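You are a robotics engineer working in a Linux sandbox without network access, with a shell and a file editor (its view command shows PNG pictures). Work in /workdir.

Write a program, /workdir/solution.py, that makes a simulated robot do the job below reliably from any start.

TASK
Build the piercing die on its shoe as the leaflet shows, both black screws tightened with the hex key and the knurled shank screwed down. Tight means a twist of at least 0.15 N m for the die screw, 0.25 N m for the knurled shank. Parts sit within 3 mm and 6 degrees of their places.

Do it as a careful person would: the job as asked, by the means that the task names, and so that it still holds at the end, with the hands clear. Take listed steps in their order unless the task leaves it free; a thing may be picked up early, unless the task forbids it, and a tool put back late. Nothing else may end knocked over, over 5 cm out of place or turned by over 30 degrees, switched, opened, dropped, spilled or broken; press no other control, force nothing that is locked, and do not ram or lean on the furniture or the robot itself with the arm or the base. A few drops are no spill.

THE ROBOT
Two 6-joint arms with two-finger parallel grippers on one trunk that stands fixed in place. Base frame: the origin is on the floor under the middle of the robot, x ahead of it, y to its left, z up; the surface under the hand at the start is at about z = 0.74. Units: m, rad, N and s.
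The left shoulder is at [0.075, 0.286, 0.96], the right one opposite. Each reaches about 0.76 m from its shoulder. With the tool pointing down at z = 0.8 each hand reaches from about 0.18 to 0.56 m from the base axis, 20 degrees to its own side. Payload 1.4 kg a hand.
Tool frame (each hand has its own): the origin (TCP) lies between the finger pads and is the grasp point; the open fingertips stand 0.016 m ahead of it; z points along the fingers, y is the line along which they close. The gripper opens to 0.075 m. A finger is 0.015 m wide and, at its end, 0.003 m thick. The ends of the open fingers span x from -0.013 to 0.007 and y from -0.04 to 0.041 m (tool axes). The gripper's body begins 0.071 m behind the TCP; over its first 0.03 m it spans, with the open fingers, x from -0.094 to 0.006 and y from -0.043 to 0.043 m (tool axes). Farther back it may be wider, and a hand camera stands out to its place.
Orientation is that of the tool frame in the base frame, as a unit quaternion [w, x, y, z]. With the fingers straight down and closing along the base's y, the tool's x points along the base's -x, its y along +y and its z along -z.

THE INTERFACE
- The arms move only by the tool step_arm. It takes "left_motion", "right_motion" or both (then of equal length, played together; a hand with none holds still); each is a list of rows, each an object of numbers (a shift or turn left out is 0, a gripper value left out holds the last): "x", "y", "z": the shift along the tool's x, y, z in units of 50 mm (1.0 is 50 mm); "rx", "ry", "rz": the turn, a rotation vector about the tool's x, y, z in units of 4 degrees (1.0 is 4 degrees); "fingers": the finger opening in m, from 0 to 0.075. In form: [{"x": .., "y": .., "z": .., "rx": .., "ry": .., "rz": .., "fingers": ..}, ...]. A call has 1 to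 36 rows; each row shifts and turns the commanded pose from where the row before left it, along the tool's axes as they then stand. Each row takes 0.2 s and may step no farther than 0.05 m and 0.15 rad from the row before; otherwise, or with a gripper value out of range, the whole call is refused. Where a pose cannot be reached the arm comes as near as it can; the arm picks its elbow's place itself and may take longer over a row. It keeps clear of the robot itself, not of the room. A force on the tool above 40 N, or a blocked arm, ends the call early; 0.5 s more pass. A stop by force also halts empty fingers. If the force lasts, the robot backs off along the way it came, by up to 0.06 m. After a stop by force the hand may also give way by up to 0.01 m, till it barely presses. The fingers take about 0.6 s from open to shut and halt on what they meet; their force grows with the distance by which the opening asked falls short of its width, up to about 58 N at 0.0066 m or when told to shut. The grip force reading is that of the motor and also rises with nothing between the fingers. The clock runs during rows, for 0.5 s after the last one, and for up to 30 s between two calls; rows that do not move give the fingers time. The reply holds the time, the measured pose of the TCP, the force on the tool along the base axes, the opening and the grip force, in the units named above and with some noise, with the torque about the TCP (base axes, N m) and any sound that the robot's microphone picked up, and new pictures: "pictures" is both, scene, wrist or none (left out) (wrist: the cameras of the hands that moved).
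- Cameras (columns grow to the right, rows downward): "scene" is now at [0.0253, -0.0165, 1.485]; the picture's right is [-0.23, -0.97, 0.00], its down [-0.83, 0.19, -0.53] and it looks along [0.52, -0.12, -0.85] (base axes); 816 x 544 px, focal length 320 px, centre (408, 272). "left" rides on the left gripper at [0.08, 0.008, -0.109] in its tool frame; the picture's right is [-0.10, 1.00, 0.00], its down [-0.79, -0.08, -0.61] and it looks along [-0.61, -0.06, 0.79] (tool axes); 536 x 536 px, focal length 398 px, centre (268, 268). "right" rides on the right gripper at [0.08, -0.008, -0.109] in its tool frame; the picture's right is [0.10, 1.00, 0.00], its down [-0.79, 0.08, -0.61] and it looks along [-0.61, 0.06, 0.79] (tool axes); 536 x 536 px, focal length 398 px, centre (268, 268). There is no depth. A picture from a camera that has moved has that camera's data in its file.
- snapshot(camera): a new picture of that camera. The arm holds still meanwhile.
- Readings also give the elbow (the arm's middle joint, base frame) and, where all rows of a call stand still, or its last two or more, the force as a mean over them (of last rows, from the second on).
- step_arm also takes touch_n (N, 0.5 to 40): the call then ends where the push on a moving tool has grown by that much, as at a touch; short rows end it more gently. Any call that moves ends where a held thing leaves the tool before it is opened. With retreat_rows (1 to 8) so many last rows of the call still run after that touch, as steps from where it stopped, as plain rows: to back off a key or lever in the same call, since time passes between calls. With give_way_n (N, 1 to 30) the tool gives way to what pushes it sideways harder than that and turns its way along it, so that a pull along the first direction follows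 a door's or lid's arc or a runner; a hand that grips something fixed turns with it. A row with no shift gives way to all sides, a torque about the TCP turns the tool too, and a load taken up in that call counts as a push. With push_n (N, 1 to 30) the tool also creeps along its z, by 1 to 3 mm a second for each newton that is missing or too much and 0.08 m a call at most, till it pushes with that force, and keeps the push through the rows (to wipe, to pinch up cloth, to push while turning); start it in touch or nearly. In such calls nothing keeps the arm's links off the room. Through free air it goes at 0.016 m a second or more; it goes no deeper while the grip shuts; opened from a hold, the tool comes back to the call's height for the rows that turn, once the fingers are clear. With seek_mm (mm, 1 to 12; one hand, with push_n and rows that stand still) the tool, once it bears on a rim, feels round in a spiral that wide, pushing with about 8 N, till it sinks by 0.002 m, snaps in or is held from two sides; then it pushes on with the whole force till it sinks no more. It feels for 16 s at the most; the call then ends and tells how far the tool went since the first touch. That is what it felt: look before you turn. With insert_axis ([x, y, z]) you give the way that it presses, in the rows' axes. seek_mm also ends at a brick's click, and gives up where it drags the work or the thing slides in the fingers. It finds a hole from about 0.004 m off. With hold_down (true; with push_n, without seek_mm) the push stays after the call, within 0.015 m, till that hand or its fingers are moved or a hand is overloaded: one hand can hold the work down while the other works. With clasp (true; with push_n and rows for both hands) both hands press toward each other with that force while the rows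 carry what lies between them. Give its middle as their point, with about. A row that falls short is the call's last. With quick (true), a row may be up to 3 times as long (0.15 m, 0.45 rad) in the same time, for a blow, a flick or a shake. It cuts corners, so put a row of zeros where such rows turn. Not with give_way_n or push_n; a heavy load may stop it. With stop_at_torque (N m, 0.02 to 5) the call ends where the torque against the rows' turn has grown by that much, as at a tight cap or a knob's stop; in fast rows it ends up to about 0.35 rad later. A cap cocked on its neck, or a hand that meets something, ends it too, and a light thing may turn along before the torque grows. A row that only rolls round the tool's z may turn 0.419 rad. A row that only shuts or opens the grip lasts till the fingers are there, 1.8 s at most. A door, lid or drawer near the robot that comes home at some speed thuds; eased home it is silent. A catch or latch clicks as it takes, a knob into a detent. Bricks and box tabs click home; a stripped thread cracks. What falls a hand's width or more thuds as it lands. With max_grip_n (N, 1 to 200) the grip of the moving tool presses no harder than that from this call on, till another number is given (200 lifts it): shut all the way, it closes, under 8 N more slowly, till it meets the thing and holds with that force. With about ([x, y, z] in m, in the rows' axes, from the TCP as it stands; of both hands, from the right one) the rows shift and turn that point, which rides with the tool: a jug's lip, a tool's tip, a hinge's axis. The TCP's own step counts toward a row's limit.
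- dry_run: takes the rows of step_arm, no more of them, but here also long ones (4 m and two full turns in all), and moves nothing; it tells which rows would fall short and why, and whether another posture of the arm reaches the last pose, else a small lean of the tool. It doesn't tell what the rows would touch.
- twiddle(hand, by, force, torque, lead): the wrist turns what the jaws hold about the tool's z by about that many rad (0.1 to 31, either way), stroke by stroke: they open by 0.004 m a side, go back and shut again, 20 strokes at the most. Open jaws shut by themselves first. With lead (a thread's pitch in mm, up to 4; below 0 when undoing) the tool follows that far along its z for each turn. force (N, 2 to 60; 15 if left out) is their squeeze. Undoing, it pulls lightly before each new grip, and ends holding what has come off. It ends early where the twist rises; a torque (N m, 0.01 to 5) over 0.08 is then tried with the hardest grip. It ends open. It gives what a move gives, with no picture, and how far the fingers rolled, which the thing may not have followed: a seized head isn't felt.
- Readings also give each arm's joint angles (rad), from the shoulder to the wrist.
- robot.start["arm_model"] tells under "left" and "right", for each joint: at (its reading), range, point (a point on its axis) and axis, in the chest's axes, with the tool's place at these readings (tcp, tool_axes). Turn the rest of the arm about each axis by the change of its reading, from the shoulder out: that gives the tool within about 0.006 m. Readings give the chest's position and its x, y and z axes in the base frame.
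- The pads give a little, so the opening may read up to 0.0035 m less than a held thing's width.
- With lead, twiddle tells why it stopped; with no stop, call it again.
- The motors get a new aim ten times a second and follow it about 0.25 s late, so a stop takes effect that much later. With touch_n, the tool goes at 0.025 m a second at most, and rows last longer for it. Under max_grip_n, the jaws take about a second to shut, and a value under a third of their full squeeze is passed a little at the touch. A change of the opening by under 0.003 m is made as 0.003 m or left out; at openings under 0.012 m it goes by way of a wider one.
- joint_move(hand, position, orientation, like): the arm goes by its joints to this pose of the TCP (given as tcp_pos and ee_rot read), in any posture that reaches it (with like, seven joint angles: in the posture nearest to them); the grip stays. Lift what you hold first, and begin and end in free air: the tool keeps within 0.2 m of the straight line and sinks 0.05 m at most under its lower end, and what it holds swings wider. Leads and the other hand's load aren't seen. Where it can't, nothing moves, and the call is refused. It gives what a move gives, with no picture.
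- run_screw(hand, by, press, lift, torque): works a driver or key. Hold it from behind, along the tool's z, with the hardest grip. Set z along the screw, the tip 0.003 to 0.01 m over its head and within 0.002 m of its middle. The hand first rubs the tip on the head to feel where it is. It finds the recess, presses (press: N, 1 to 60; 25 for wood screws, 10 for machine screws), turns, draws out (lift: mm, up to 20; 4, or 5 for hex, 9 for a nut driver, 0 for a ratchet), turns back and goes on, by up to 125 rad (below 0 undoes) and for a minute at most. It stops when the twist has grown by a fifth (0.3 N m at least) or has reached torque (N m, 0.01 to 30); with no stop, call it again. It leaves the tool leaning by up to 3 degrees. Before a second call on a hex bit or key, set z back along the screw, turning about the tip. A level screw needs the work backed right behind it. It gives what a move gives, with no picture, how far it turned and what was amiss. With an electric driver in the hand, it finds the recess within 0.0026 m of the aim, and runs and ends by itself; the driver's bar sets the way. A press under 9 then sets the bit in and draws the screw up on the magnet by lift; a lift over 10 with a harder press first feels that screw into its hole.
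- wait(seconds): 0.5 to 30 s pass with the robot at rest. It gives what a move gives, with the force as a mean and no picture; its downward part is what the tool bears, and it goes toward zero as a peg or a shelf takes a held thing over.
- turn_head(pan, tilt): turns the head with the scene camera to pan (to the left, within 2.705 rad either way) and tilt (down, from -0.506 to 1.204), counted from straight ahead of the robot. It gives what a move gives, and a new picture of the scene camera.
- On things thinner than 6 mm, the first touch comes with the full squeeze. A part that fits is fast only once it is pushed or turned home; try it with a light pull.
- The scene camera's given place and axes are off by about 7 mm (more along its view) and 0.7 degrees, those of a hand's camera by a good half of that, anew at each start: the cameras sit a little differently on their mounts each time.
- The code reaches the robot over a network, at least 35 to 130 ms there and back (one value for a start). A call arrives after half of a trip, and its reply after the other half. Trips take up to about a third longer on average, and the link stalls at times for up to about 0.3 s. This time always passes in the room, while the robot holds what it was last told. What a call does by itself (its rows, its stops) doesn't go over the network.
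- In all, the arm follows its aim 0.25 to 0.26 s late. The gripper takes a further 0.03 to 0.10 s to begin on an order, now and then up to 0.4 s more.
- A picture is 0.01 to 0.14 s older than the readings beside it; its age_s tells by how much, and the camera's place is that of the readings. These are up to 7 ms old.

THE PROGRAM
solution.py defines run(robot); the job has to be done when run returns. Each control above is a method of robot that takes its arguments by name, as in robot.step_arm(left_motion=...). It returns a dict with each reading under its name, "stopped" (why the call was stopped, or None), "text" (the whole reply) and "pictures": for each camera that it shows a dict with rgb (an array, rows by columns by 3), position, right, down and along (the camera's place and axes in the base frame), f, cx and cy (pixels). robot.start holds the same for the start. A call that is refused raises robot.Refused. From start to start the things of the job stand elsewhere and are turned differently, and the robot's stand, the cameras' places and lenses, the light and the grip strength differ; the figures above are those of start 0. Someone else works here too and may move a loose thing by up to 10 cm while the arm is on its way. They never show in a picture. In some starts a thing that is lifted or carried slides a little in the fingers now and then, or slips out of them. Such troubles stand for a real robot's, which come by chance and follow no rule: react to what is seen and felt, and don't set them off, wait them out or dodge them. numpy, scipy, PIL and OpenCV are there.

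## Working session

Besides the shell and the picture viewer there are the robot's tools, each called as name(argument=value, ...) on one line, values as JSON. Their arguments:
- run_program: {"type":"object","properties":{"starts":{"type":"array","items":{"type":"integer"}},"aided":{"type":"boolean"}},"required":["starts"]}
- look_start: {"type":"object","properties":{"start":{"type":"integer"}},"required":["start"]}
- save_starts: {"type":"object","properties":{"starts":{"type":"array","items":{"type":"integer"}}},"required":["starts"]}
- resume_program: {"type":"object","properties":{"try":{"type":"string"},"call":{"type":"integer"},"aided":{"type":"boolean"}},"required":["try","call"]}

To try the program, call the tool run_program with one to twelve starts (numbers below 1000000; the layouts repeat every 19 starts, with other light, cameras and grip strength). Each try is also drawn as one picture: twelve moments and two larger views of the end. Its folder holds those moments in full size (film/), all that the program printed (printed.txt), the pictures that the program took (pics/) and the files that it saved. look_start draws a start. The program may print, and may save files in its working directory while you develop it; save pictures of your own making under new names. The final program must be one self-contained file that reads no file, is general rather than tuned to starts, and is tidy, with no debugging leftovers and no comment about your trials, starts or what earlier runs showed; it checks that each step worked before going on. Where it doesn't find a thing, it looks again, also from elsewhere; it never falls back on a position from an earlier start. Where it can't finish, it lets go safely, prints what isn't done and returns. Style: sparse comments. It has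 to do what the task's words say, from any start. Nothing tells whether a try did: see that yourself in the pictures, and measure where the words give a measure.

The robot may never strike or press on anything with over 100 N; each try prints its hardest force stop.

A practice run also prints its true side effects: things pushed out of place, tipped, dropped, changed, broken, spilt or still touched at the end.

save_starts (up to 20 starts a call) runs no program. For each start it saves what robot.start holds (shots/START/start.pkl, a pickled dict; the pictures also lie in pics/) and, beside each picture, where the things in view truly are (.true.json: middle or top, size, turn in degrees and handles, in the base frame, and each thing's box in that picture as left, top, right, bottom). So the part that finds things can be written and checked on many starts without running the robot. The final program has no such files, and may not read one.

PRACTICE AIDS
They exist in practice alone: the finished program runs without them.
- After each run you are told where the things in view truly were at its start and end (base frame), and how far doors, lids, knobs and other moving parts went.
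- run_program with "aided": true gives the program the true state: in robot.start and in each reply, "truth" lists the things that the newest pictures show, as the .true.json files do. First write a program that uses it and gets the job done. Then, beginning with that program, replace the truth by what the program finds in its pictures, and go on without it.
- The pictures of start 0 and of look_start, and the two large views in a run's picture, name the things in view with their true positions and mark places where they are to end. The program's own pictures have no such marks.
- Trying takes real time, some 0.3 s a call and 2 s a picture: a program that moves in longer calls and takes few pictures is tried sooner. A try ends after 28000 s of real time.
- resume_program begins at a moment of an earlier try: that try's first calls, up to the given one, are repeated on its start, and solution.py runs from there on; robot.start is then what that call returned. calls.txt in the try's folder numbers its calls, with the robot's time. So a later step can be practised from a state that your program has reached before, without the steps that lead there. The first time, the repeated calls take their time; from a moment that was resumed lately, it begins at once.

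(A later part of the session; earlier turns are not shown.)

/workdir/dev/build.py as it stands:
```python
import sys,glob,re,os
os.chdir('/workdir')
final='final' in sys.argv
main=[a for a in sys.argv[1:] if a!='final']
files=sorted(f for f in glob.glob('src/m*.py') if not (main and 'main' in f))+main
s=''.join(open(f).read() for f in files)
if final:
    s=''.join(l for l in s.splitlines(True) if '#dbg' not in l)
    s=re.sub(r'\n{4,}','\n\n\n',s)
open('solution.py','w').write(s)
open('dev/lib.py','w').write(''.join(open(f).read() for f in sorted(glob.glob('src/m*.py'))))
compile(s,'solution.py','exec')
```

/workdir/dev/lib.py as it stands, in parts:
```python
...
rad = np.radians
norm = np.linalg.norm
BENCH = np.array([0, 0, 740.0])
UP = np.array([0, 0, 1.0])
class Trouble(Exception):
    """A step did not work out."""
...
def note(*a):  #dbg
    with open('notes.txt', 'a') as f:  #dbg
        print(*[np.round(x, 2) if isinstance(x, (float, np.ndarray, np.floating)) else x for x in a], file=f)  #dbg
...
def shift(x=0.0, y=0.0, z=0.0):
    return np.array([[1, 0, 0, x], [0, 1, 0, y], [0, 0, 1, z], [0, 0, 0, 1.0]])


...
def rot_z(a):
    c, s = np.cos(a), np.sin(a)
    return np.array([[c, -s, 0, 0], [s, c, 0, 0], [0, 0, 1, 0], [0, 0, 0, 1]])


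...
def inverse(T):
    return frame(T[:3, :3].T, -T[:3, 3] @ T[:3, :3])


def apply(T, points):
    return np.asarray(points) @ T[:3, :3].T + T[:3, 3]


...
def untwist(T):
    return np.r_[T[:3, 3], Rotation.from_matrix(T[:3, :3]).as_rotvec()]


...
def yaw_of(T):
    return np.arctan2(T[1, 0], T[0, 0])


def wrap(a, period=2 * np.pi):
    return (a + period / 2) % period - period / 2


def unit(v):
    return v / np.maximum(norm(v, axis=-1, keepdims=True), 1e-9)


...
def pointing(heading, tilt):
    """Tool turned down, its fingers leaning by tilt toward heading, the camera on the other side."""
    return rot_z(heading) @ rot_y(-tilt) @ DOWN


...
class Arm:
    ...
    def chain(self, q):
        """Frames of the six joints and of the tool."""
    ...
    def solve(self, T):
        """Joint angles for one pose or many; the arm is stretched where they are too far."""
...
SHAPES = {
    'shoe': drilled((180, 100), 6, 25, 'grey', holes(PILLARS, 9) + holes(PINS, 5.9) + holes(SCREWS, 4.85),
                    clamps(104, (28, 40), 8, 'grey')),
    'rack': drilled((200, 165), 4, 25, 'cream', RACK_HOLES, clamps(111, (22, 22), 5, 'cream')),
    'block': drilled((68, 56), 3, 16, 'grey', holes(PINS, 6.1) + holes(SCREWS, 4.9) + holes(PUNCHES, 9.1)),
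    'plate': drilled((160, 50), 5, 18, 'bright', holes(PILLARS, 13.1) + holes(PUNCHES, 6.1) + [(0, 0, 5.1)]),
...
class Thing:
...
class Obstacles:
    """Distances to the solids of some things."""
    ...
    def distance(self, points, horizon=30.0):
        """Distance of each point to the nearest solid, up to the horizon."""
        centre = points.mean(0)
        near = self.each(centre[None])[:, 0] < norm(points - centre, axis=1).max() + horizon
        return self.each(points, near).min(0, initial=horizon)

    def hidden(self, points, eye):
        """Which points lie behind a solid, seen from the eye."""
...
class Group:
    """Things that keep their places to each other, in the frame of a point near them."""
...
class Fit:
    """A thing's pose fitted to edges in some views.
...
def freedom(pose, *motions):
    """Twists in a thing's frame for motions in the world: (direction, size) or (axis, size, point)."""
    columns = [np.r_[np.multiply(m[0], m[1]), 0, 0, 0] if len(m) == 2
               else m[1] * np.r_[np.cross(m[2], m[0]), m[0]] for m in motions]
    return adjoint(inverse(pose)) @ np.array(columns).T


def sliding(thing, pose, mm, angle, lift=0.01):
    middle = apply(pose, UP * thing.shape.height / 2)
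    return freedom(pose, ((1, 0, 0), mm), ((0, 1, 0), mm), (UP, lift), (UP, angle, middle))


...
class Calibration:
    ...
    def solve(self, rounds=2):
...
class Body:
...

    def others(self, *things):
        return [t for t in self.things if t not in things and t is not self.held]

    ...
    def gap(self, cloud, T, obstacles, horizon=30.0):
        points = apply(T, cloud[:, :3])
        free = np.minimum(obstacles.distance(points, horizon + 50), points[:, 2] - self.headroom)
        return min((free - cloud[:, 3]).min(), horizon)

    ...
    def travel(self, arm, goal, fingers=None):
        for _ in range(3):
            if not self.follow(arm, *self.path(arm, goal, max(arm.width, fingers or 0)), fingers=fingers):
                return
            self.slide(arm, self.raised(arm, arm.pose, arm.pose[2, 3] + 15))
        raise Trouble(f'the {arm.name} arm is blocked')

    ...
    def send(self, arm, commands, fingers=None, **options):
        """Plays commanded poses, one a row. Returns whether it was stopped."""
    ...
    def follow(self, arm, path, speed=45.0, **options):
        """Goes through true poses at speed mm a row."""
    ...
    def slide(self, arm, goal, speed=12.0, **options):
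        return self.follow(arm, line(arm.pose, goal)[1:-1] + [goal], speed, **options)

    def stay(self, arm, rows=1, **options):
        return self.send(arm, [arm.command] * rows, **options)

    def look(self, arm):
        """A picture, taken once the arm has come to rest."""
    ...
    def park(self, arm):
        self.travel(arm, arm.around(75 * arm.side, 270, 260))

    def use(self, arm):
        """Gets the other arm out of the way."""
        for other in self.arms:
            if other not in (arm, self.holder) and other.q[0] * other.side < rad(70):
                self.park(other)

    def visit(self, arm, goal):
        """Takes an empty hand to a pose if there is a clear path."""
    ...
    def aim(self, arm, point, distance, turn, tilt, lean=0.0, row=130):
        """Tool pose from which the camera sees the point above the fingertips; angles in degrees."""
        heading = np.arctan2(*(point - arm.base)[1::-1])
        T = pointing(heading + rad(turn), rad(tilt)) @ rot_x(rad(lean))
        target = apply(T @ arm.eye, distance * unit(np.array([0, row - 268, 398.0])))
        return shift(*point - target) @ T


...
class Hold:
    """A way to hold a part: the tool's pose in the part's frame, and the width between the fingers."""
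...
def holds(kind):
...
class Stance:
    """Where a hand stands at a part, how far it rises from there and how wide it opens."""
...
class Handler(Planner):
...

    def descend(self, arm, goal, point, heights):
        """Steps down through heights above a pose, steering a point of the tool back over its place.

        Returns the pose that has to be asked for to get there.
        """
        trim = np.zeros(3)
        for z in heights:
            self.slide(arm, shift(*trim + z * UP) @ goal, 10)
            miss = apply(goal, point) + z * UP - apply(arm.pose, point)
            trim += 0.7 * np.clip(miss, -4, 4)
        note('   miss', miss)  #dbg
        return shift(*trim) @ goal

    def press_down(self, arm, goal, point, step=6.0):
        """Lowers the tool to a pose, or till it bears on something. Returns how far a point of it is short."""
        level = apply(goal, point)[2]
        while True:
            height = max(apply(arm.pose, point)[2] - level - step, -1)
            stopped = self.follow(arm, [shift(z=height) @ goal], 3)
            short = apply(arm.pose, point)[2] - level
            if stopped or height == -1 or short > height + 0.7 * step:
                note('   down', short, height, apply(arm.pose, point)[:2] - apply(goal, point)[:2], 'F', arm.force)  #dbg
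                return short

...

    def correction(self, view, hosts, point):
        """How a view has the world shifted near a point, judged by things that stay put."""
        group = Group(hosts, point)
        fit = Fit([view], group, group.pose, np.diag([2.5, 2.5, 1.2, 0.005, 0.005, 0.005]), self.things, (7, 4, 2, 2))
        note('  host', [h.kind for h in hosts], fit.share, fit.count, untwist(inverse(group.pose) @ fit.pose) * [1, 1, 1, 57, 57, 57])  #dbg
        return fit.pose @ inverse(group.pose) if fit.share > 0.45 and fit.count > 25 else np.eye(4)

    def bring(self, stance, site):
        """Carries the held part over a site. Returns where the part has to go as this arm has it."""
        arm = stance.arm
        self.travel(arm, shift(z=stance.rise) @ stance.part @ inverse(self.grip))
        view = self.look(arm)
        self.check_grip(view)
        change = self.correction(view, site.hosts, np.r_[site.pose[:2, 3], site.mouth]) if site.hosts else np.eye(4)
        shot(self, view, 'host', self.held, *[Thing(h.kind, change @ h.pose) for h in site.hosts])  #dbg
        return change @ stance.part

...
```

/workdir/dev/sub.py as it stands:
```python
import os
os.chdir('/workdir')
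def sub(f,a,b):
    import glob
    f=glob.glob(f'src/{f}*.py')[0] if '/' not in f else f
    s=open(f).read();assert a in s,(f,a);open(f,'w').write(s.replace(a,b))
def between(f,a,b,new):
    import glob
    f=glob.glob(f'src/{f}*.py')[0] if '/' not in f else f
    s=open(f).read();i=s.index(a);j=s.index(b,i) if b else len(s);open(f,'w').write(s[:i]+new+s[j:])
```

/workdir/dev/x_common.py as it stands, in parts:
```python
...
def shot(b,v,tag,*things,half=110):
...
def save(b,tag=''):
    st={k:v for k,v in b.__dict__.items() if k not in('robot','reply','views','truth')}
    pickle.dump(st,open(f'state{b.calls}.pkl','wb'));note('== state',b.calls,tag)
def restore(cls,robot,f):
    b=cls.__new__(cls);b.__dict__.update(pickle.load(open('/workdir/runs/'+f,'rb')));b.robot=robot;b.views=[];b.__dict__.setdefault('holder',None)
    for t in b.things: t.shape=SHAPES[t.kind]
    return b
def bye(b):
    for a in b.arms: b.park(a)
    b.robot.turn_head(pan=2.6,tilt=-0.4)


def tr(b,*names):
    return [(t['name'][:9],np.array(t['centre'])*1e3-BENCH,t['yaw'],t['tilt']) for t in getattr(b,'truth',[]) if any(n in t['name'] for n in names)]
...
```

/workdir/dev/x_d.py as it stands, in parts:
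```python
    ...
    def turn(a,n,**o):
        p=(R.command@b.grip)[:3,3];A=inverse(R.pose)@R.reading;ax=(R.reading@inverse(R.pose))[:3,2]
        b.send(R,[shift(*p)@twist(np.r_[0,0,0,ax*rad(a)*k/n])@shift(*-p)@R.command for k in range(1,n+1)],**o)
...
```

```bash
cd /workdir
cat > src/m8b_screw.py <<'EOF'


# ---------------------------------------------------------------- turning screws

PITCH = 1.25
KEY_PINCH = (-7, 0, -1)


def turned_by(pose, degrees):
    """An upright part's pose after a clockwise turn."""
    return pose @ rot_z(-rad(degrees))


class Stroke:
    """The longest of some clockwise turns that a hand can make with its hold on an upright part."""

    def __init__(self, body, arm, pose, hold, opening, lengths):
        self.arm, self.hold, self.length = arm, hold, 0
        tools = np.array([turned_by(pose, a) @ hold.pose for a in range(0, 360, 6)])
        ease = np.minimum(arm.margin(tools), arm.margin(shift(z=20) @ tools))
        cloud, obstacles = body.cloud(arm, opening), Obstacles(body.others(body.key))
        for i in np.nonzero(ease > 0.05)[0]:
            ease[i] = min(ease[i], body.gap(cloud, tools[i], obstacles) / 40)
        for length in lengths:
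            worst = np.min([np.roll(ease, -k) for k in range(length // 6 + 1)], 0)
            if worst.max() > 0.05:
                self.length, self.start = length, turned_by(pose, 6 * worst.argmax())
                self.cost = 0.12 / min(worst.max(), 0.6) + 600 / length
                return
        self.cost = np.inf


class Screwer(Handler):
    """Tightens the screws with the key, and the shank by hand."""

    def wind(self, arm, tool, axis, length, torque):
        """Turns a tool pose clockwise about an upright axis. Returns whether the twist reached a torque."""
        def at(degrees):
            return shift(*axis) @ rot_z(-rad(degrees)) @ shift(*-axis) @ tool

        if self.follow(arm, [at(a) for a in np.linspace(0, length, length // 6 + 1)[1:]], 29, stop_at_torque=0.4):
            done = np.degrees(wrap(-yaw_of(arm.pose @ inverse(tool)) - 1) + 1)
            for degrees in np.arange(done + 5, length + 3, 4):
                self.follow(arm, [at(degrees)], 29)
                note('    twist', degrees, arm.torque[2], arm.force)  #dbg
                if arm.torque[2] > torque:
                    break
        tight = arm.torque[2] > torque
        note('   wound', np.degrees(-yaw_of(arm.pose @ inverse(tool))), 'Tz', arm.torque[2], 'F', arm.force, 'off', apply(arm.pose @ inverse(tool), axis) - axis)  #dbg
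        self.follow(arm, [shift(*axis) @ rot_z(rad(3 + 3 * tight)) @ shift(*-axis) @ arm.pose])
        return tight

    def key_plan(self, screws):
        """The stance at the stand, and a stroke for each screw."""
        best, obstacles = (np.inf,), Obstacles(self.others(self.key))
        for arm, tilt in product(self.arms, range(-16, 73, 8)):
            hold = Hold(shift(z=109) @ pointing(0, rad(tilt)) @ shift(*np.negative(KEY_PINCH)), KEY_PINCH, 18, 0)
            stances = []
            for end, skew in product((0, 180), (0, -6, 6, -12, 12, -17, 17, -22, 22)):
                tool = turned_by(self.key.pose, end + skew) @ hold.pose
                margin = min(arm.margin(tool), arm.margin(shift(z=35) @ tool))
                if margin > 0.02 and self.gap(self.cloud(arm, 75), tool, obstacles) > 5:
                    cost = 0.12 / min(margin, 0.6) + (skew / 15) ** 2 + (tilt / 30) ** 2
                    stances.append(Stance(arm, hold, tool, 35, 0, 40 + abs(skew), cost))
            if stances:
                stance = min(stances, key=lambda s: s.cost)
                strokes = [Stroke(self, arm, shift(*screw.pose[:2, 3], 48), hold, 18, (126, 66)) for screw in screws]
                best = min(best, (stance.cost + sum(s.cost for s in strokes), stance, strokes), key=lambda way: way[0])
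        if not np.isfinite(best[0]):
            raise Trouble('the key is out of reach')
        return best[1:]

    def tighten(self, screw, stroke):
        arm, block = stroke.arm, [t for t in self.things if t.firm and t.kind in ('block', 'button')]
        self.use(arm)
        head = apply(screw.pose, UP * screw.shape.height)
        self.travel(arm, shift(*head - stroke.start[:3, 3] + 10 * UP) @ stroke.start @ inverse(self.grip))
        swept = [turned_by(stroke.start, a) @ stroke.hold.pose for a in np.linspace(0, stroke.length, 7)]
        vantages = self.vantages(arm, head + UP * np.array([[0], [15], [60]]), swept, 2)
        offset = np.zeros(3)
        for _ in range(4000 // stroke.length):
            views = self.observe(arm, vantages, block, head)
            offset = self.refit_grip(views, offset)
            fit = Fit(views, screw, screw.pose, sliding(screw, screw.pose, 0.3, 0.001, 1), self.others(screw) + [self.key], (4, 3, 2, 2))
            if fit.share > 0.4:
                screw.pose = fit.pose
            head = apply(screw.pose, UP * screw.shape.height)
            note('  head', head, fit.share, fit.count, self.tr('screw', 'key'))  #dbg
            for view in views: shot(self, view, 'aim', Thing('screw', screw.pose), self.key, half=90)  #dbg
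            goal = shift(*head - stroke.start[:3, 3] - offset) @ stroke.start @ inverse(self.grip)
            tool = shift(z=-4) @ self.descend(arm, goal, self.grip[:3, 3], (7, 4.5, 2.5), 0.8)
            self.follow(arm, [tool], 3)
            note('   in', apply(arm.pose, self.grip[:3, 3]) - apply(goal, self.grip[:3, 3]), arm.force)  #dbg
            tight = self.wind(arm, tool, apply(tool, self.grip[:3, 3]), stroke.length, 0.45)
            self.slide(arm, shift(z=14) @ arm.pose, 7)
            if tight:
                return
            self.travel_round(arm, shift(z=14) @ tool, head)
        raise Trouble('a screw does not get tight')

    def travel_round(self, arm, goal, axis, **options):
        """Swings back counter-clockwise about an upright axis."""
        angle = wrap(yaw_of(goal @ inverse(arm.pose)) - 2) + 2
        self.follow(arm, [shift(*axis) @ rot_z(a) @ shift(*-axis) @ goal for a in np.linspace(-angle, 0, 16)], **options)

    def screw_down(self, shank):
        """Turns the standing shank by its stem till it is tight."""
        strokes = [Stroke(self, arm, shank.pose, hold, 36, range(168, 40, -18)) for arm in self.arms
                   for hold in holds('shank') if hold.width == 20 and hold.pinch[2] == 8 and -hold.pose[2, 2] > 0.3]
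        stroke = min(strokes, key=lambda s: s.cost + s.hold.cost - 3 * -s.hold.pose[2, 2])
        if not stroke.length:
            raise Trouble('the shank is out of reach')
        arm, tool = stroke.arm, stroke.start @ stroke.hold.pose
        note('stroke', arm.name, stroke.length, stroke.cost, stroke.hold.pose[:3, 3], stroke.hold.pose[2, 2])  #dbg
        self.use(arm)
        self.travel(arm, shift(z=45) @ tool, 36)
        for _ in range(3000 // stroke.length):
            self.slide(arm, tool, fingers=36)
            self.stay(arm, 1, fingers=0)
            note('  grip', arm.width, apply(arm.pose @ inverse(tool), shank.middle) - shank.middle, self.tr('shank'))  #dbg
            tight = self.wind(arm, shift(z=-2) @ tool, shank.pose[:3, 3], stroke.length, 0.6)
            self.stay(arm, 1, fingers=36)
            if tight:
                return self.slide(arm, shift(z=45) @ arm.pose)
            tool = shift(z=-PITCH * stroke.length / 360) @ tool
            self.travel_round(arm, tool, shank.pose[:3, 3])
        raise Trouble('the shank does not get tight')
EOF
PYTHONPATH=dev python - <<'EOF'
from sub import *
between('m8_','    def descend(','    def press_down(','''    def descend(self, arm, goal, point, heights, tolerance=np.inf):
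        """Steps down through heights above a pose, steering a point of the tool back over its place.

        Returns the pose that has to be asked for to get there.
        """
        trim = np.zeros(3)
        for _ in range(4):
            for z in heights:
                asked = shift(*trim) @ goal
                self.slide(arm, shift(z=z) @ asked, 10)
                miss = apply(goal, point) + z * UP - apply(arm.pose, point)
                trim += 0.7 * np.clip(miss, -4, 4)
            note('   miss', miss)  #dbg
            if norm(miss[:2]) < tolerance:
                break
        return shift(*trim) @ goal if np.isinf(tolerance) else shift(z=miss[2]) @ asked

''')
between('m8_','    def correction(','    def bring(','''    def correction(self, view, hosts, point, others=()):
        """How a view has the world shifted near a point, judged by things that stay put; None if it doesn't tell."""
        group = Group(hosts, point)
        fit = Fit([view], group, group.pose, np.diag([2.5, 2.5, 1.2, 0.005, 0.005, 0.005]), [*self.things, *others], (7, 4, 2, 2))
        note('  host', [h.kind for h in hosts], fit.share, fit.count, untwist(inverse(group.pose) @ fit.pose) * [1, 1, 1, 57, 57, 57])  #dbg
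        return fit.pose @ inverse(group.pose) if fit.share > 0.45 and fit.count > 25 else None

    def vantages(self, arm, points, swept, count):
        """Poses of the other hand from which it sees some points from different sides, clear of this arm's poses."""
        observer = self.arms[arm is self.arms[0]]
        limbs = [Thing(kind, frames[i]) for frames in (arm.chain(arm.solve(T)) for T in swept)
                 for kind, i in (('hand', 6), ('forearm', 2))]
        obstacles, limbs = Obstacles(self.others()), Obstacles(limbs)
        screen = Obstacles(self.others() + [Thing('hand', arm.pose)])
        cloud, choices = self.cloud(observer, 75), []
        for _ in range(3000):
            T = self.aim(observer, points[1], *self.random.uniform((170, -110, -25, -25), (480, 110, 20, 25)), row=150)
            eye = (T @ observer.eye)[:3, 3]
            if observer.margin(T) > 0.05 and self.gap(cloud, T, obstacles) > 20 and self.gap(cloud, T, limbs) > 25:
                forearm = apply(observer.chain(observer.solve(T))[2], SHAPES['forearm'].skin)
                if limbs.distance(forearm).min() > 20 and not screen.hidden(points + UP, eye).any():
                    ray = eye - points[1]
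                    choices.append((T, unit(ray[:2]) * np.sqrt(min(1, 4 * unit(ray)[2])) / norm(ray)))
                    if len(choices) == 150:
                        break
        if not choices:
            return []
        poses, sights = zip(*choices)
        a, b = np.array(sights)[:, None], np.array(sights)[None]
        worth = abs(a[..., 0] * b[..., 1] - a[..., 1] * b[..., 0])
        pair = np.unravel_index(worth.argmax(), worth.shape)
        note('  vantages', len(choices), [(round(1 / norm(sights[i])), round(np.degrees(np.arctan2(*sights[i][::-1])))) for i in pair])  #dbg
        return [poses[i] for i in pair]

    def observe(self, arm, vantages, hosts, point):
        """Views of both hands, set right by the hosts. The vantages are visited back and forth."""
        observer = self.arms[arm is self.arms[0]]
        views = [self.look(arm)]
        for T in vantages:
            if norm(observer.pose[:3, 3] - T[:3, 3]) < 8 or self.visit(observer, T):
                views.append(self.look(observer))
        vantages.reverse()
        self.held.pose = arm.pose @ self.grip
        changes = [self.correction(view, hosts, point, [Thing('hand', arm.pose)] * (view.arm is not arm)) for view in views]
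        for view, change in zip(views, changes):
            view.pose = view.pose if change is None else inverse(change) @ view.pose
        return [view for view, change in zip(views, changes) if change is not None]

    def refit_grip(self, views, offset):
        """Sets right how the held thing leans. Returns how far it is from where its arm has it."""
        arm, thing = self.holder, self.held
        pose, pinch = shift(*offset) @ arm.pose @ self.grip, arm.pose[:3, 3] + offset
        turns = [(arm.pose[:3, i], size, pinch) for i, size in enumerate((0.005, 0.03, 0.005))]
        fit = Fit(views, thing, pose, freedom(pose, *[(axis, 2.5) for axis in np.eye(3)], *turns),
                  self.others() + [Thing('hand', arm.pose)], (7, 4, 2, 2)) if views else None
        if fit and fit.share > 0.4:
            offset = apply(fit.pose, inverse(self.grip)[:3, 3]) - arm.pose[:3, 3]
            self.grip = inverse(arm.pose) @ shift(*-offset) @ fit.pose
            note('  refit', fit.share, fit.count, offset, np.degrees(fit.moved[3:] * (0.005, 0.03, 0.005)))  #dbg
        thing.pose = shift(*offset) @ arm.pose @ self.grip
        return offset

''')
sub('m8_',"site.mouth]) if site.hosts else np.eye(4)","site.mouth]) if site.hosts else None\n        change = np.eye(4) if change is None else change")
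sub('m5_',"    def others(self, *things):","    def tr(self, *names): return [(t['name'][-5:], np.array(t['centre']) * 1e3 - BENCH, t['yaw'], t['tilt']) for t in getattr(self, 'truth', []) if any(n in t['name'] for n in names)]  #dbg\n    def others(self, *things):")
EOF
cat > dev/x_e.py <<'EOF'

def run(robot):
    b=restore(Screwer,robot,'037_start1/state640.pkl')
    b.park(b.arms[0])
    t=[t for t in b.things if t.kind=='shank'][0];t.firm=False
    b.things.remove(t)
    b.screw_down(t);v=b.look(b.arms[1]);note(b.tr('shank','plate'));save(b);bye(b)
EOF
tail -3 runs/037_start1/calls.txt; python dev/build.py dev/x_common.py dev/x_e.py
```

```text
640 866.4 s snapshot
641 872.1 s step_arm
642 874.9 s turn_head
```

resume_program(try="037_start1", call=640, aided=true)

```text
start 1: the program ran to its end; ended at 1179 s after 231 calls; force stops 0; side effects: none; picture: runs/038_start1/film.png
truly, at the start (base frame, m): guide pillar middle [0.493, 0.22, 0.801], turned -90.0 degrees; dowel pin middle [0.571, 0.049, 0.757], turned -74.0 degrees; die button middle [0.655, 0.178, 0.752], turned 39.0 degrees; die spring middle [0.592, -0.161, 0.765], turned 62.0 degrees; punch middle [0.355, -0.022, 0.764], turned 161.0 degrees; guide pillar middle [0.493, 0.17, 0.801], turned -90.0 degrees; dowel pin middle [0.605, 0.137, 0.757], turned 37.0 degrees; die button middle [0.375, 0.023, 0.752], turned -173.0 degrees; die spring middle [0.535, -0.288, 0.765], turned 70.0 degrees; guide bush middle [0.48, -0.378, 0.753], turned -77.0 degrees; punch middle [0.273, -0.118, 0.764], turned -120.0 degrees; die block middle [0.356, -0.33, 0.748], turned 153.0 degrees; punch plate middle [0.361, -0.175, 0.749], turned 80.0 degrees; die screw middle [0.599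, -0.094, 0.745], turned 7.0 degrees; die screw middle [0.57, 0.097, 0.745], turned -115.0 degrees; knurled shank middle [0.651, 0.09, 0.759], turned 116.0 degrees
truly, at the end (base frame, m): guide pillar middle [0.458, -0.168, 0.8], turned -80.0 degrees; die spring middle [0.458, -0.168, 0.79], turned 59.0 degrees; guide bush middle [0.456, -0.052, 0.83], turned -107.0 degrees; punch middle [0.457, -0.123, 0.819], turned -35.0 degrees; guide pillar middle [0.457, -0.052, 0.8], turned -124.0 degrees; die spring middle [0.457, -0.052, 0.79], turned 100.0 degrees; guide bush middle [0.458, -0.168, 0.829], turned -50.0 degrees; punch middle [0.457, -0.098, 0.819], turned 120.0 degrees; punch plate middle [0.457, -0.11, 0.824], turned 91.0 degrees; knurled shank middle [0.457, -0.11, 0.859], turned 80.0 degrees
```

```bash
cd /workdir && cut -c1-200 runs/038_start1/notes.txt
```

```text
stroke right 168 3.92 [-1.11  0.   52.92] -0.99
  grip 19.2 [ 1.76 -2.91  1.75] [('shank', array([ 459., -112.,  124.]), 86.0, 0)]
   wound 167.23 Tz 0.05 F [2.8 2.2 5.7] off [ 1.09 -0.74  3.09]
  grip 19.2 [ 1.44 -3.05  0.96] [('shank', array([ 459., -112.,  124.]), -78.0, 0)]
   wound 167.49 Tz 0.07 F [1.2 1.7 0.5] off [ 0.31 -0.26  1.97]
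  grip 19.2 [ 1.34 -2.81  0.7 ] [('shank', array([ 458., -112.,  123.]), 117.0, 0)]
   wound 167.23 Tz 0.09 F [4.4 2.2 1.4] off [-0.35  0.07  2.06]
  grip 19.2 [ 1.48 -2.05  0.9 ] [('shank', array([ 458., -112.,  123.]), -47.0, 0)]
   wound 167.34 Tz 0.04 F [4.9 1.2 1.1] off [0.17 0.13 2.16]
  grip 19.2 [ 1.56 -1.23  2.02] [('shank', array([ 459., -111.,  122.]), 149.0, 0)]
   wound 167.38 Tz 0.07 F [5.8 1.7 3. ] off [ 0.23 -0.67  3.11]
  grip 19.0 [ 1.42 -1.51  0.83] [('shank', array([ 459., -112.,  122.]), -15.0, 0)]
   wound 167.26 Tz 0.07 F [5.7 2.3 1.8] off [-0.08  0.39  2.28]
  grip 19.2 [ 2.42 -1.12  0.75] [('shank', array([ 459., -111.,  121.]), -180.0, 0)]
   wound 167.24 Tz 0.03 F [5.5 2.3 1.4] off [-0.1   1.27  2.21]
  grip 19.2 [ 2.44 -1.07  1.1 ] [('shank', array([ 459., -110.,  120.]), 16.0, 0)]
   wound 167.0 Tz 0.04 F [5.  4.  3.2] off [0.44 1.28 2.33]
  grip 19.2 [ 2.47 -0.07  0.7 ] [('shank', array([ 460., -110.,  120.]), -148.0, 0)]
  STOP right stopped in row 25 (right hand): the torque grew by the amount asked; the commanded pose is now the measured one [] [-2.3 -0.3 -0.4] 19.2
    twist 122.5 0.45 [6.1 2.8 3.9]
    twist 126.5 0.51 [-3.1 -2.3 -0.1]
    twist 130.5 0.52 [6.1 2.3 3.7]
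    twist 134.5 0.42 [3.1 0.2 3.7]
    twist 138.5 0.29 [ 1.2 -0.2  3. ]
    twist 142.5 0.42 [5.6 1.6 1.6]
    twist 146.5 0.46 [5.2 1.2 3.9]
    twist 150.5 0.58 [5.5 0.8 4. ]
    twist 154.5 0.48 [3.9 1.  2.9]
    twist 158.5 0.41 [1.6 0.9 2.5]
    twist 162.5 0.35 [3.5 0.7 3.7]
    twist 166.5 0.42 [5.  2.7 3.5]
    twist 170.5 0.46 [4.9 0.8 4.1]
   wound 167.54 Tz 0.46 F [4.9 0.8 4.1] off [ 0.76 -0.73  1.19]
  grip 19.2 [ 0.55 -0.5  -1.05] [('shank', array([ 457., -110.,  119.]), 91.0, 0)]
  STOP right stopped in row 3 (right hand): the torque grew by the amount asked; the commanded pose is now the measured one [] [4.3 1.9 2.4] 19.2
    twist 12.54 0.35 [-1.7 -2.7  0.3]
    twist 16.54 0.48 [-4.4 -3.5 -0.2]
    twist 20.54 0.44 [-5.2 -2.4 -0.2]
    twist 24.54 0.35 [-4.6 -3.4  0.6]
    twist 28.54 0.3 [-5.2 -3.  -0.9]
    twist 32.54 0.38 [-3.  -1.7  0.4]
    twist 36.54 0.47 [-3.8 -2.1 -0.6]
    twist 40.54 0.56 [-0.7 -0.5  0.2]
    twist 44.54 0.49 [5.7 3.  2.3]
    twist 48.54 0.38 [-4.3 -1.3  0.5]
    twist 52.54 0.32 [-6.1 -2.5  0.1]
    twist 56.54 0.36 [ 0.6 -0.1  0.3]
    twist 60.54 0.52 [-3.3 -1.7 -0.1]
    twist 64.54 0.57 [-2.1 -0.5  0. ]
    twist 68.54 0.44 [-4.3 -3.1  0.6]
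    twist 72.54 0.42 [ 0.  -0.7  1. ]
    twist 76.54 0.32 [2.5 1.7 1.8]
    twist 80.54 0.45 [-0.9 -0.2  0.7]
    twist 84.54 0.51 [3.8 1.8 0.9]
    twist 88.54 0.54 [-3.5 -1.6  0.1]
    twist 92.54 0.43 [-5.6 -2.1 -0.2]
    twist 96.54 0.39 [-0.4 -0.5 -0.3]
    twist 100.54 0.3 [-5.6 -3.2 -0.6]
    twist 104.54 0.45 [4.2 2.  2.7]
    twist 108.54 0.57 [5.2 1.2 1.9]
    twist 112.54 0.52 [-6.1 -1.8  0.5]
    twist 116.54 0.4 [4.1 0.9 1.5]
    twist 120.54 0.35 [-2.7 -2.4 -0.2]
    twist 124.54 0.34 [3.  0.4 2.2]
    twist 128.54 0.45 [1.9 0.6 2. ]
    twist 132.54 0.52 [5.1 1.6 2.8]
    twist 136.54 0.49 [3.1 2.2 3.2]
    twist 140.54 0.48 [-4.4 -2.8  0.7]
    twist 144.54 0.34 [ 2.3 -0.8  1.2]
    twist 148.54 0.41 [5.9 2.7 2. ]
    twist 152.54 0.51 [-2.6 -2.5 -0.2]
    twist 156.54 0.6 [6.3 1.7 1.1]
    twist 160.54 0.5 [4.4 1.2 2.5]
    twist 164.54 0.37 [4.4 2.5 2. ]
    twist 168.54 0.32 [-3.8 -2.3  0. ]
   wound 166.58 Tz 0.32 F [-3.8 -2.3  0. ] off [0.46 0.19 0.39]
  grip 19.2 [ 0.91  0.17 -0.86] [('shank', array([ 458., -109.,  119.]), 86.0, 0)]
  STOP right stopped in row 4 (right hand): the torque grew by the amount asked; the commanded pose is now the measured one [] [3.7 2.6 2.2] 19.0
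    twist 19.55 0.36 [-5.4 -2.1  0.6]
    twist 23.55 0.55 [-4.1 -2.4 -0.5]
    twist 27.55 0.42 [-5.2 -3.2  0.2]
    twist 31.55 0.34 [-5.7 -3.4  0.3]
    twist 35.55 0.31 [-3.4 -1.4 -0.3]
    twist 39.55 0.44 [-4.  -1.8 -1. ]
    twist 43.55 0.59 [ 2.   1.3 -0.8]
    twist 47.55 0.54 [-1.4 -2.  -0.4]
    twist 51.55 0.42 [1.9 0.6 1.3]
    twist 55.55 0.35 [-6.1 -3.1 -0.2]
    twist 59.55 0.36 [0.1 1.3 0.8]
    twist 63.55 0.43 [-0.1  0.   0.6]
    twist 67.55 0.5 [4.9 3.  2.3]
    twist 71.55 0.52 [-4.9 -2.6  0.8]
    twist 75.55 0.43 [ 0.5 -0.5  1.9]
    twist 79.55 0.33 [1.  0.  0.4]
    twist 83.55 0.39 [-3.8 -2.4 -0.5]
    twist 87.55 0.5 [-3.9 -2.4 -0.1]
    twist 91.55 0.54 [-0.9 -0.1  0.3]
    twist 95.55 0.49 [0.5 0.2 0.3]
    twist 99.55 0.41 [5.3 2.2 3.6]
    twist 103.55 0.3 [4.9 2.6 2.8]
    twist 107.55 0.4 [6.4 1.4 1. ]
    twist 111.55 0.51 [-3.6 -2.8  0.4]
    twist 115.55 0.58 [2.3 0.6 3.2]
    twist 119.55 0.43 [4.5 2.3 3.2]
    twist 123.55 0.4 [-3.6 -2.2  0.1]
    twist 127.55 0.32 [-2.6 -2.1  0. ]
    twist 131.55 0.43 [ 2.  -0.4  0.1]
    twist 135.55 0.57 [-2.6 -2.   0.2]
    twist 139.55 0.53 [-4.3 -2.1 -0.3]
    twist 143.55 0.48 [5.2 2.3 3.6]
    twist 147.55 0.37 [1.3 0.3 2.2]
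    twist 151.55 0.33 [-5.9 -2.1 -0.1]
    twist 155.55 0.45 [5.6 2.6 2.7]
    twist 159.55 0.51 [5.  1.5 2. ]
    twist 163.55 0.51 [6.  2.1 3.7]
    twist 167.55 0.39 [4.7 2.2 2.2]
   wound 164.89 Tz 0.39 F [4.7 2.2 2.2] off [0.63 0.14 0.52]
  grip 19.2 [ 0.26 -1.02 -1.44] [('shank', array([ 457., -110.,  119.]), 82.0, 0)]
  STOP right stopped in row 6 (right hand): the torque grew by the amount asked; the commanded pose is now the measured one [] [3.8 1.6 2.7] 19.0
    twist 22.94 0.52 [-5.3 -3.5  0. ]
    twist 26.94 0.55 [-3.5 -2.9 -0.2]
    twist 30.94 0.48 [4.1 2.2 1.7]
    twist 34.94 0.35 [4.2 1.7 1.9]
    twist 38.94 0.32 [5.8 2.5 2.2]
    twist 42.94 0.41 [-6.1 -3.2 -0.3]
    twist 46.94 0.52 [-3.2 -2.  -0.2]
    twist 50.94 0.56 [4.9 3.3 2.9]
    twist 54.94 0.45 [-3.3 -1.1  0. ]
    twist 58.94 0.34 [-2.4 -0.1  0.4]
    twist 62.94 0.35 [5.5 2.6 2.5]
    twist 66.94 0.42 [4.6 3.3 2.6]
    twist 70.94 0.51 [5.2 3.3 3.6]
    twist 74.94 0.53 [-4.  -2.2 -0.3]
    twist 78.94 0.39 [-7.5 -3.1  0.7]
    twist 82.94 0.36 [ 0.5 -0.2  0.2]
    twist 86.94 0.4 [5.1 2.2 2. ]
    twist 90.94 0.51 [5.  2.2 2.5]
    twist 94.94 0.56 [5.  1.4 3.3]
    twist 98.94 0.49 [5.5 1.7 3. ]
    twist 102.94 0.4 [2.6 1.4 1.1]
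    twist 106.94 0.28 [-1.2 -1.  -0.8]
    twist 110.94 0.45 [ 2.  -0.3  3.2]
    twist 114.94 0.51 [5.7 3.3 2.7]
    twist 118.94 0.59 [0.2 0.1 0.9]
    twist 122.94 0.48 [4.3 0.7 1.8]
    twist 126.94 0.35 [-5.2 -3.  -0.2]
    twist 130.94 0.37 [1.8 0.3 0.4]
    twist 134.94 0.43 [5.2 2.1 1. ]
    twist 138.94 0.51 [-4.5 -3.1  0. ]
    twist 142.94 0.56 [-0.2 -1.1 -0.7]
    twist 146.94 0.45 [3.2 0.3 1.4]
    twist 150.94 0.38 [-0.4 -0.7 -0.5]
    twist 154.94 0.37 [-2.3 -0.7  0.5]
    twist 158.94 0.46 [4.1 2.1 1.9]
    twist 162.94 0.52 [-3.1 -0.8 -0.5]
    twist 166.94 0.53 [5.8 2.9 1.5]
    twist 170.94 0.45 [3.7 1.4 2.1]
   wound 168.28 Tz 0.45 F [3.7 1.4 2.1] off [ 0.46 -0.48  0.38]
  grip 19.2 [ 1.51 -0.86 -1.47] [('shank', array([ 458., -110.,  119.]), 78.0, 0)]
  STOP right stopped in row 3 (right hand): the torque grew by the amount asked; the commanded pose is now the measured one [] [0.1 0.1 0.4] 19.2
    twist 8.54 0.41 [-3.8 -3.4  0.2]
    twist 12.54 0.37 [3.5 1.1 2.6]
    twist 16.54 0.31 [-4.7 -2.7 -0.1]
    twist 20.54 0.35 [-1.2 -0.2 -0.4]
    twist 24.54 0.35 [5.6 1.1 1.9]
    twist 28.54 0.53 [5.  1.6 2.8]
    twist 32.54 0.5 [-1.2 -0.2  0.5]
    twist 36.54 0.44 [4.2 1.8 2.8]
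    twist 40.54 0.35 [-5.6 -3.5 -0.5]
    twist 44.54 0.36 [2.2 0.8 0.1]
    twist 48.54 0.43 [-3.5 -1.9  0.1]
    twist 52.54 0.61 [2.2 0.9 0.9]
   wound 48.41 Tz 0.61 F [2.2 0.9 0.9] off [2.33 1.25 0.46]
[('plate', array([ 457., -110.,   84.]), 91.0, 0), ('shank', array([ 457., -110.,  119.]), 80.0, 0)]
== state 868 
```

```bash
cd /workdir
cat > dev/x_e.py <<'EOF'

def run(robot):
    b=restore(Screwer,robot,'036_start1/state612.pkl');d=b.d;arm=d.arm;t=b.held
    foot=b.grip[:3,3]
    def rep(tag):
        b.stay(arm,1,pictures='wrist');K=arm.pose@b.grip
        note(tag,'foot',K[:3,3]-b.part[:3,3],'F',arm.force,b.tr('shank','plate'))
    for x,y in ((0,4.5),(0,3),(0,1.5),(3,0),(0,0)):
        goal=b.descend(arm,shift(x,y)@b.part@inverse(b.grip),foot,(12,8,5),.8);rep(('above',x,y))
        b.follow(arm,[shift(z=-2)@goal],3);rep('down')
        if x or y: b.slide(arm,shift(z=12)@goal)
    b.send(arm,[shift(z=0.5)@arm.reading]);b.holder=b.held=None
    b.stay(arm,1,fingers=40);rep('open')
    b.stay(arm,10);rep('open')
    b.slide(arm,arm.pose@shift(z=-40));rep('back')
    b.park(arm);b.robot.turn_head(pan=2.6,tilt=-0.4)
EOF
python dev/build.py dev/x_common.py dev/x_e.py
```

```text
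(no output)
```

resume_program(try="036_start1", call=612, aided=true)

```text
start 1: the program ran to its end; ended at 899 s after 55 calls; force stops 0; side effects: none; picture: runs/039_start1/film.png
truly, at the start (base frame, m): guide pillar middle [0.493, 0.22, 0.801], turned -90.0 degrees; dowel pin middle [0.571, 0.049, 0.757], turned -74.0 degrees; die button middle [0.655, 0.178, 0.752], turned 39.0 degrees; die spring middle [0.592, -0.161, 0.765], turned 62.0 degrees; punch middle [0.355, -0.022, 0.764], turned 161.0 degrees; guide pillar middle [0.493, 0.17, 0.801], turned -90.0 degrees; dowel pin middle [0.605, 0.137, 0.757], turned 37.0 degrees; die button middle [0.375, 0.023, 0.752], turned -173.0 degrees; die spring middle [0.535, -0.288, 0.765], turned 70.0 degrees; guide bush middle [0.48, -0.378, 0.753], turned -77.0 degrees; punch middle [0.273, -0.118, 0.764], turned -120.0 degrees; die block middle [0.356, -0.33, 0.748], turned 153.0 degrees; punch plate middle [0.361, -0.175, 0.749], turned 80.0 degrees; die screw middle [0.599, -0.094, 0.745], turned 7.0 degrees; die screw middle [0.57, 0.097, 0.745], turned -115.0 degrees; knurled shank middle [0.651, 0.09, 0.759], turned 116.0 degrees
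truly, at the end (base frame, m): guide pillar middle [0.459, -0.168, 0.8], turned -79.0 degrees; die spring middle [0.459, -0.168, 0.79], turned 63.0 degrees; guide bush middle [0.458, -0.052, 0.829], turned -108.0 degrees; punch middle [0.459, -0.123, 0.82], turned -32.0 degrees; guide pillar middle [0.458, -0.052, 0.8], turned -121.0 degrees; die spring middle [0.458, -0.052, 0.79], turned 100.0 degrees; guide bush middle [0.459, -0.169, 0.829], turned -54.0 degrees; punch middle [0.459, -0.098, 0.82], turned 124.0 degrees; punch plate middle [0.459, -0.111, 0.824], turned 90.0 degrees; knurled shank middle [0.459, -0.111, 0.864], turned 116.0 degrees
```

```bash
cd /workdir && cut -c1-200 runs/039_start1/notes.txt | sed 's/array//g' | head -40
```

```text
   miss [1.17 0.1  0.69]
   miss [ 0.79 -0.27  0.72]
   miss [-0.25 -0.3  -1.58]
('above', 0, 4.5) foot [0.35 4.8  6.58] F [-3.5  1.2  0.2] [('plate', ([ 458., -110.,   84.]), 90.0, 0), ('shank', ([ 457., -108.,  129.]), 115.0, 1)]
down foot [1.77 3.12 1.9 ] F [-3.4  2.3  3.8] [('plate', ([ 459., -109.,   84.]), 90.0, 0), ('shank', ([ 459., -109.,  124.]), 115.0, 0)]
   miss [0.82 0.06 0.4 ]
   miss [ 0.42 -0.3  -0.72]
('above', 0, 3) foot [-0.42  3.3   5.72] F [-2.6  1.6 -0.9] [('plate', ([ 458., -109.,   84.]), 90.0, 0), ('shank', ([ 458., -109.,  128.]), 116.0, 2)]
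down foot [0.29 1.53 2.75] F [-2.3  3.2  2.3] [('plate', ([ 459., -110.,   84.]), 90.0, 0), ('shank', ([ 459., -110.,  125.]), 116.0, 2)]
   miss [-0.59 -0.72  1.31]
   miss [ 0.5  -0.02 -0.72]
('above', 0, 1.5) foot [-0.39  1.42  5.81] F [-2.3  2.3 -1.5] [('plate', ([ 458., -109.,   84.]), 90.0, 0), ('shank', ([ 459., -110.,  127.]), 116.0, 1)]
down foot [ 1.49 -0.55  2.48] F [-1.4  0.9 -0.6] [('plate', ([ 458., -109.,   84.]), 90.0, 0), ('shank', ([ 461., -111.,  125.]), 116.0, 1)]
   miss [ 0.3  -0.27  2.08]
('above', 3, 0) foot [2.7  0.27 2.92] F [-5.5  4.2  1.1] [('plate', ([ 461., -111.,   84.]), 90.0, 1), ('shank', ([ 461., -111.,  125.]), 116.0, 1)]
down foot [ 2.17 -1.14  2.26] F [-3.8  4.1  4.3] [('plate', ([ 461., -111.,   84.]), 90.0, 1), ('shank', ([ 461., -111.,  125.]), 116.0, 1)]
   miss [ 0.41 -0.33  1.56]
('above', 0, 0) foot [-0.31  0.23  3.24] F [-4.7  3.2 -0.4] [('plate', ([ 458., -110.,   84.]), 90.0, 0), ('shank', ([ 458., -110.,  125.]), 116.0, 1)]
down foot [ 0.37 -1.2   2.33] F [-4.2  3.5  2.7] [('plate', ([ 459., -111.,   84.]), 90.0, 0), ('shank', ([ 459., -111.,  125.]), 116.0, 1)]
open foot [ 0.49 -1.58  3.5 ] F [-0.9  1.3 -0.4] [('plate', ([ 459., -111.,   84.]), 90.0, 0), ('shank', ([ 459., -111.,  124.]), 116.0, 0)]
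open foot [ 0.51 -1.85  3.68] F [-0.4  0.7 -0.2] [('plate', ([ 459., -111.,   84.]), 90.0, 0), ('shank', ([ 459., -111.,  124.]), 116.0, 0)]
back foot [-9.95 35.55  9.  ] F [ 3.5 -2.4 -1.9] [('plate', ([ 459., -111.,   84.]), 90.0, 0), ('shank', ([ 459., -111.,  124.]), 116.0, 0)]
```

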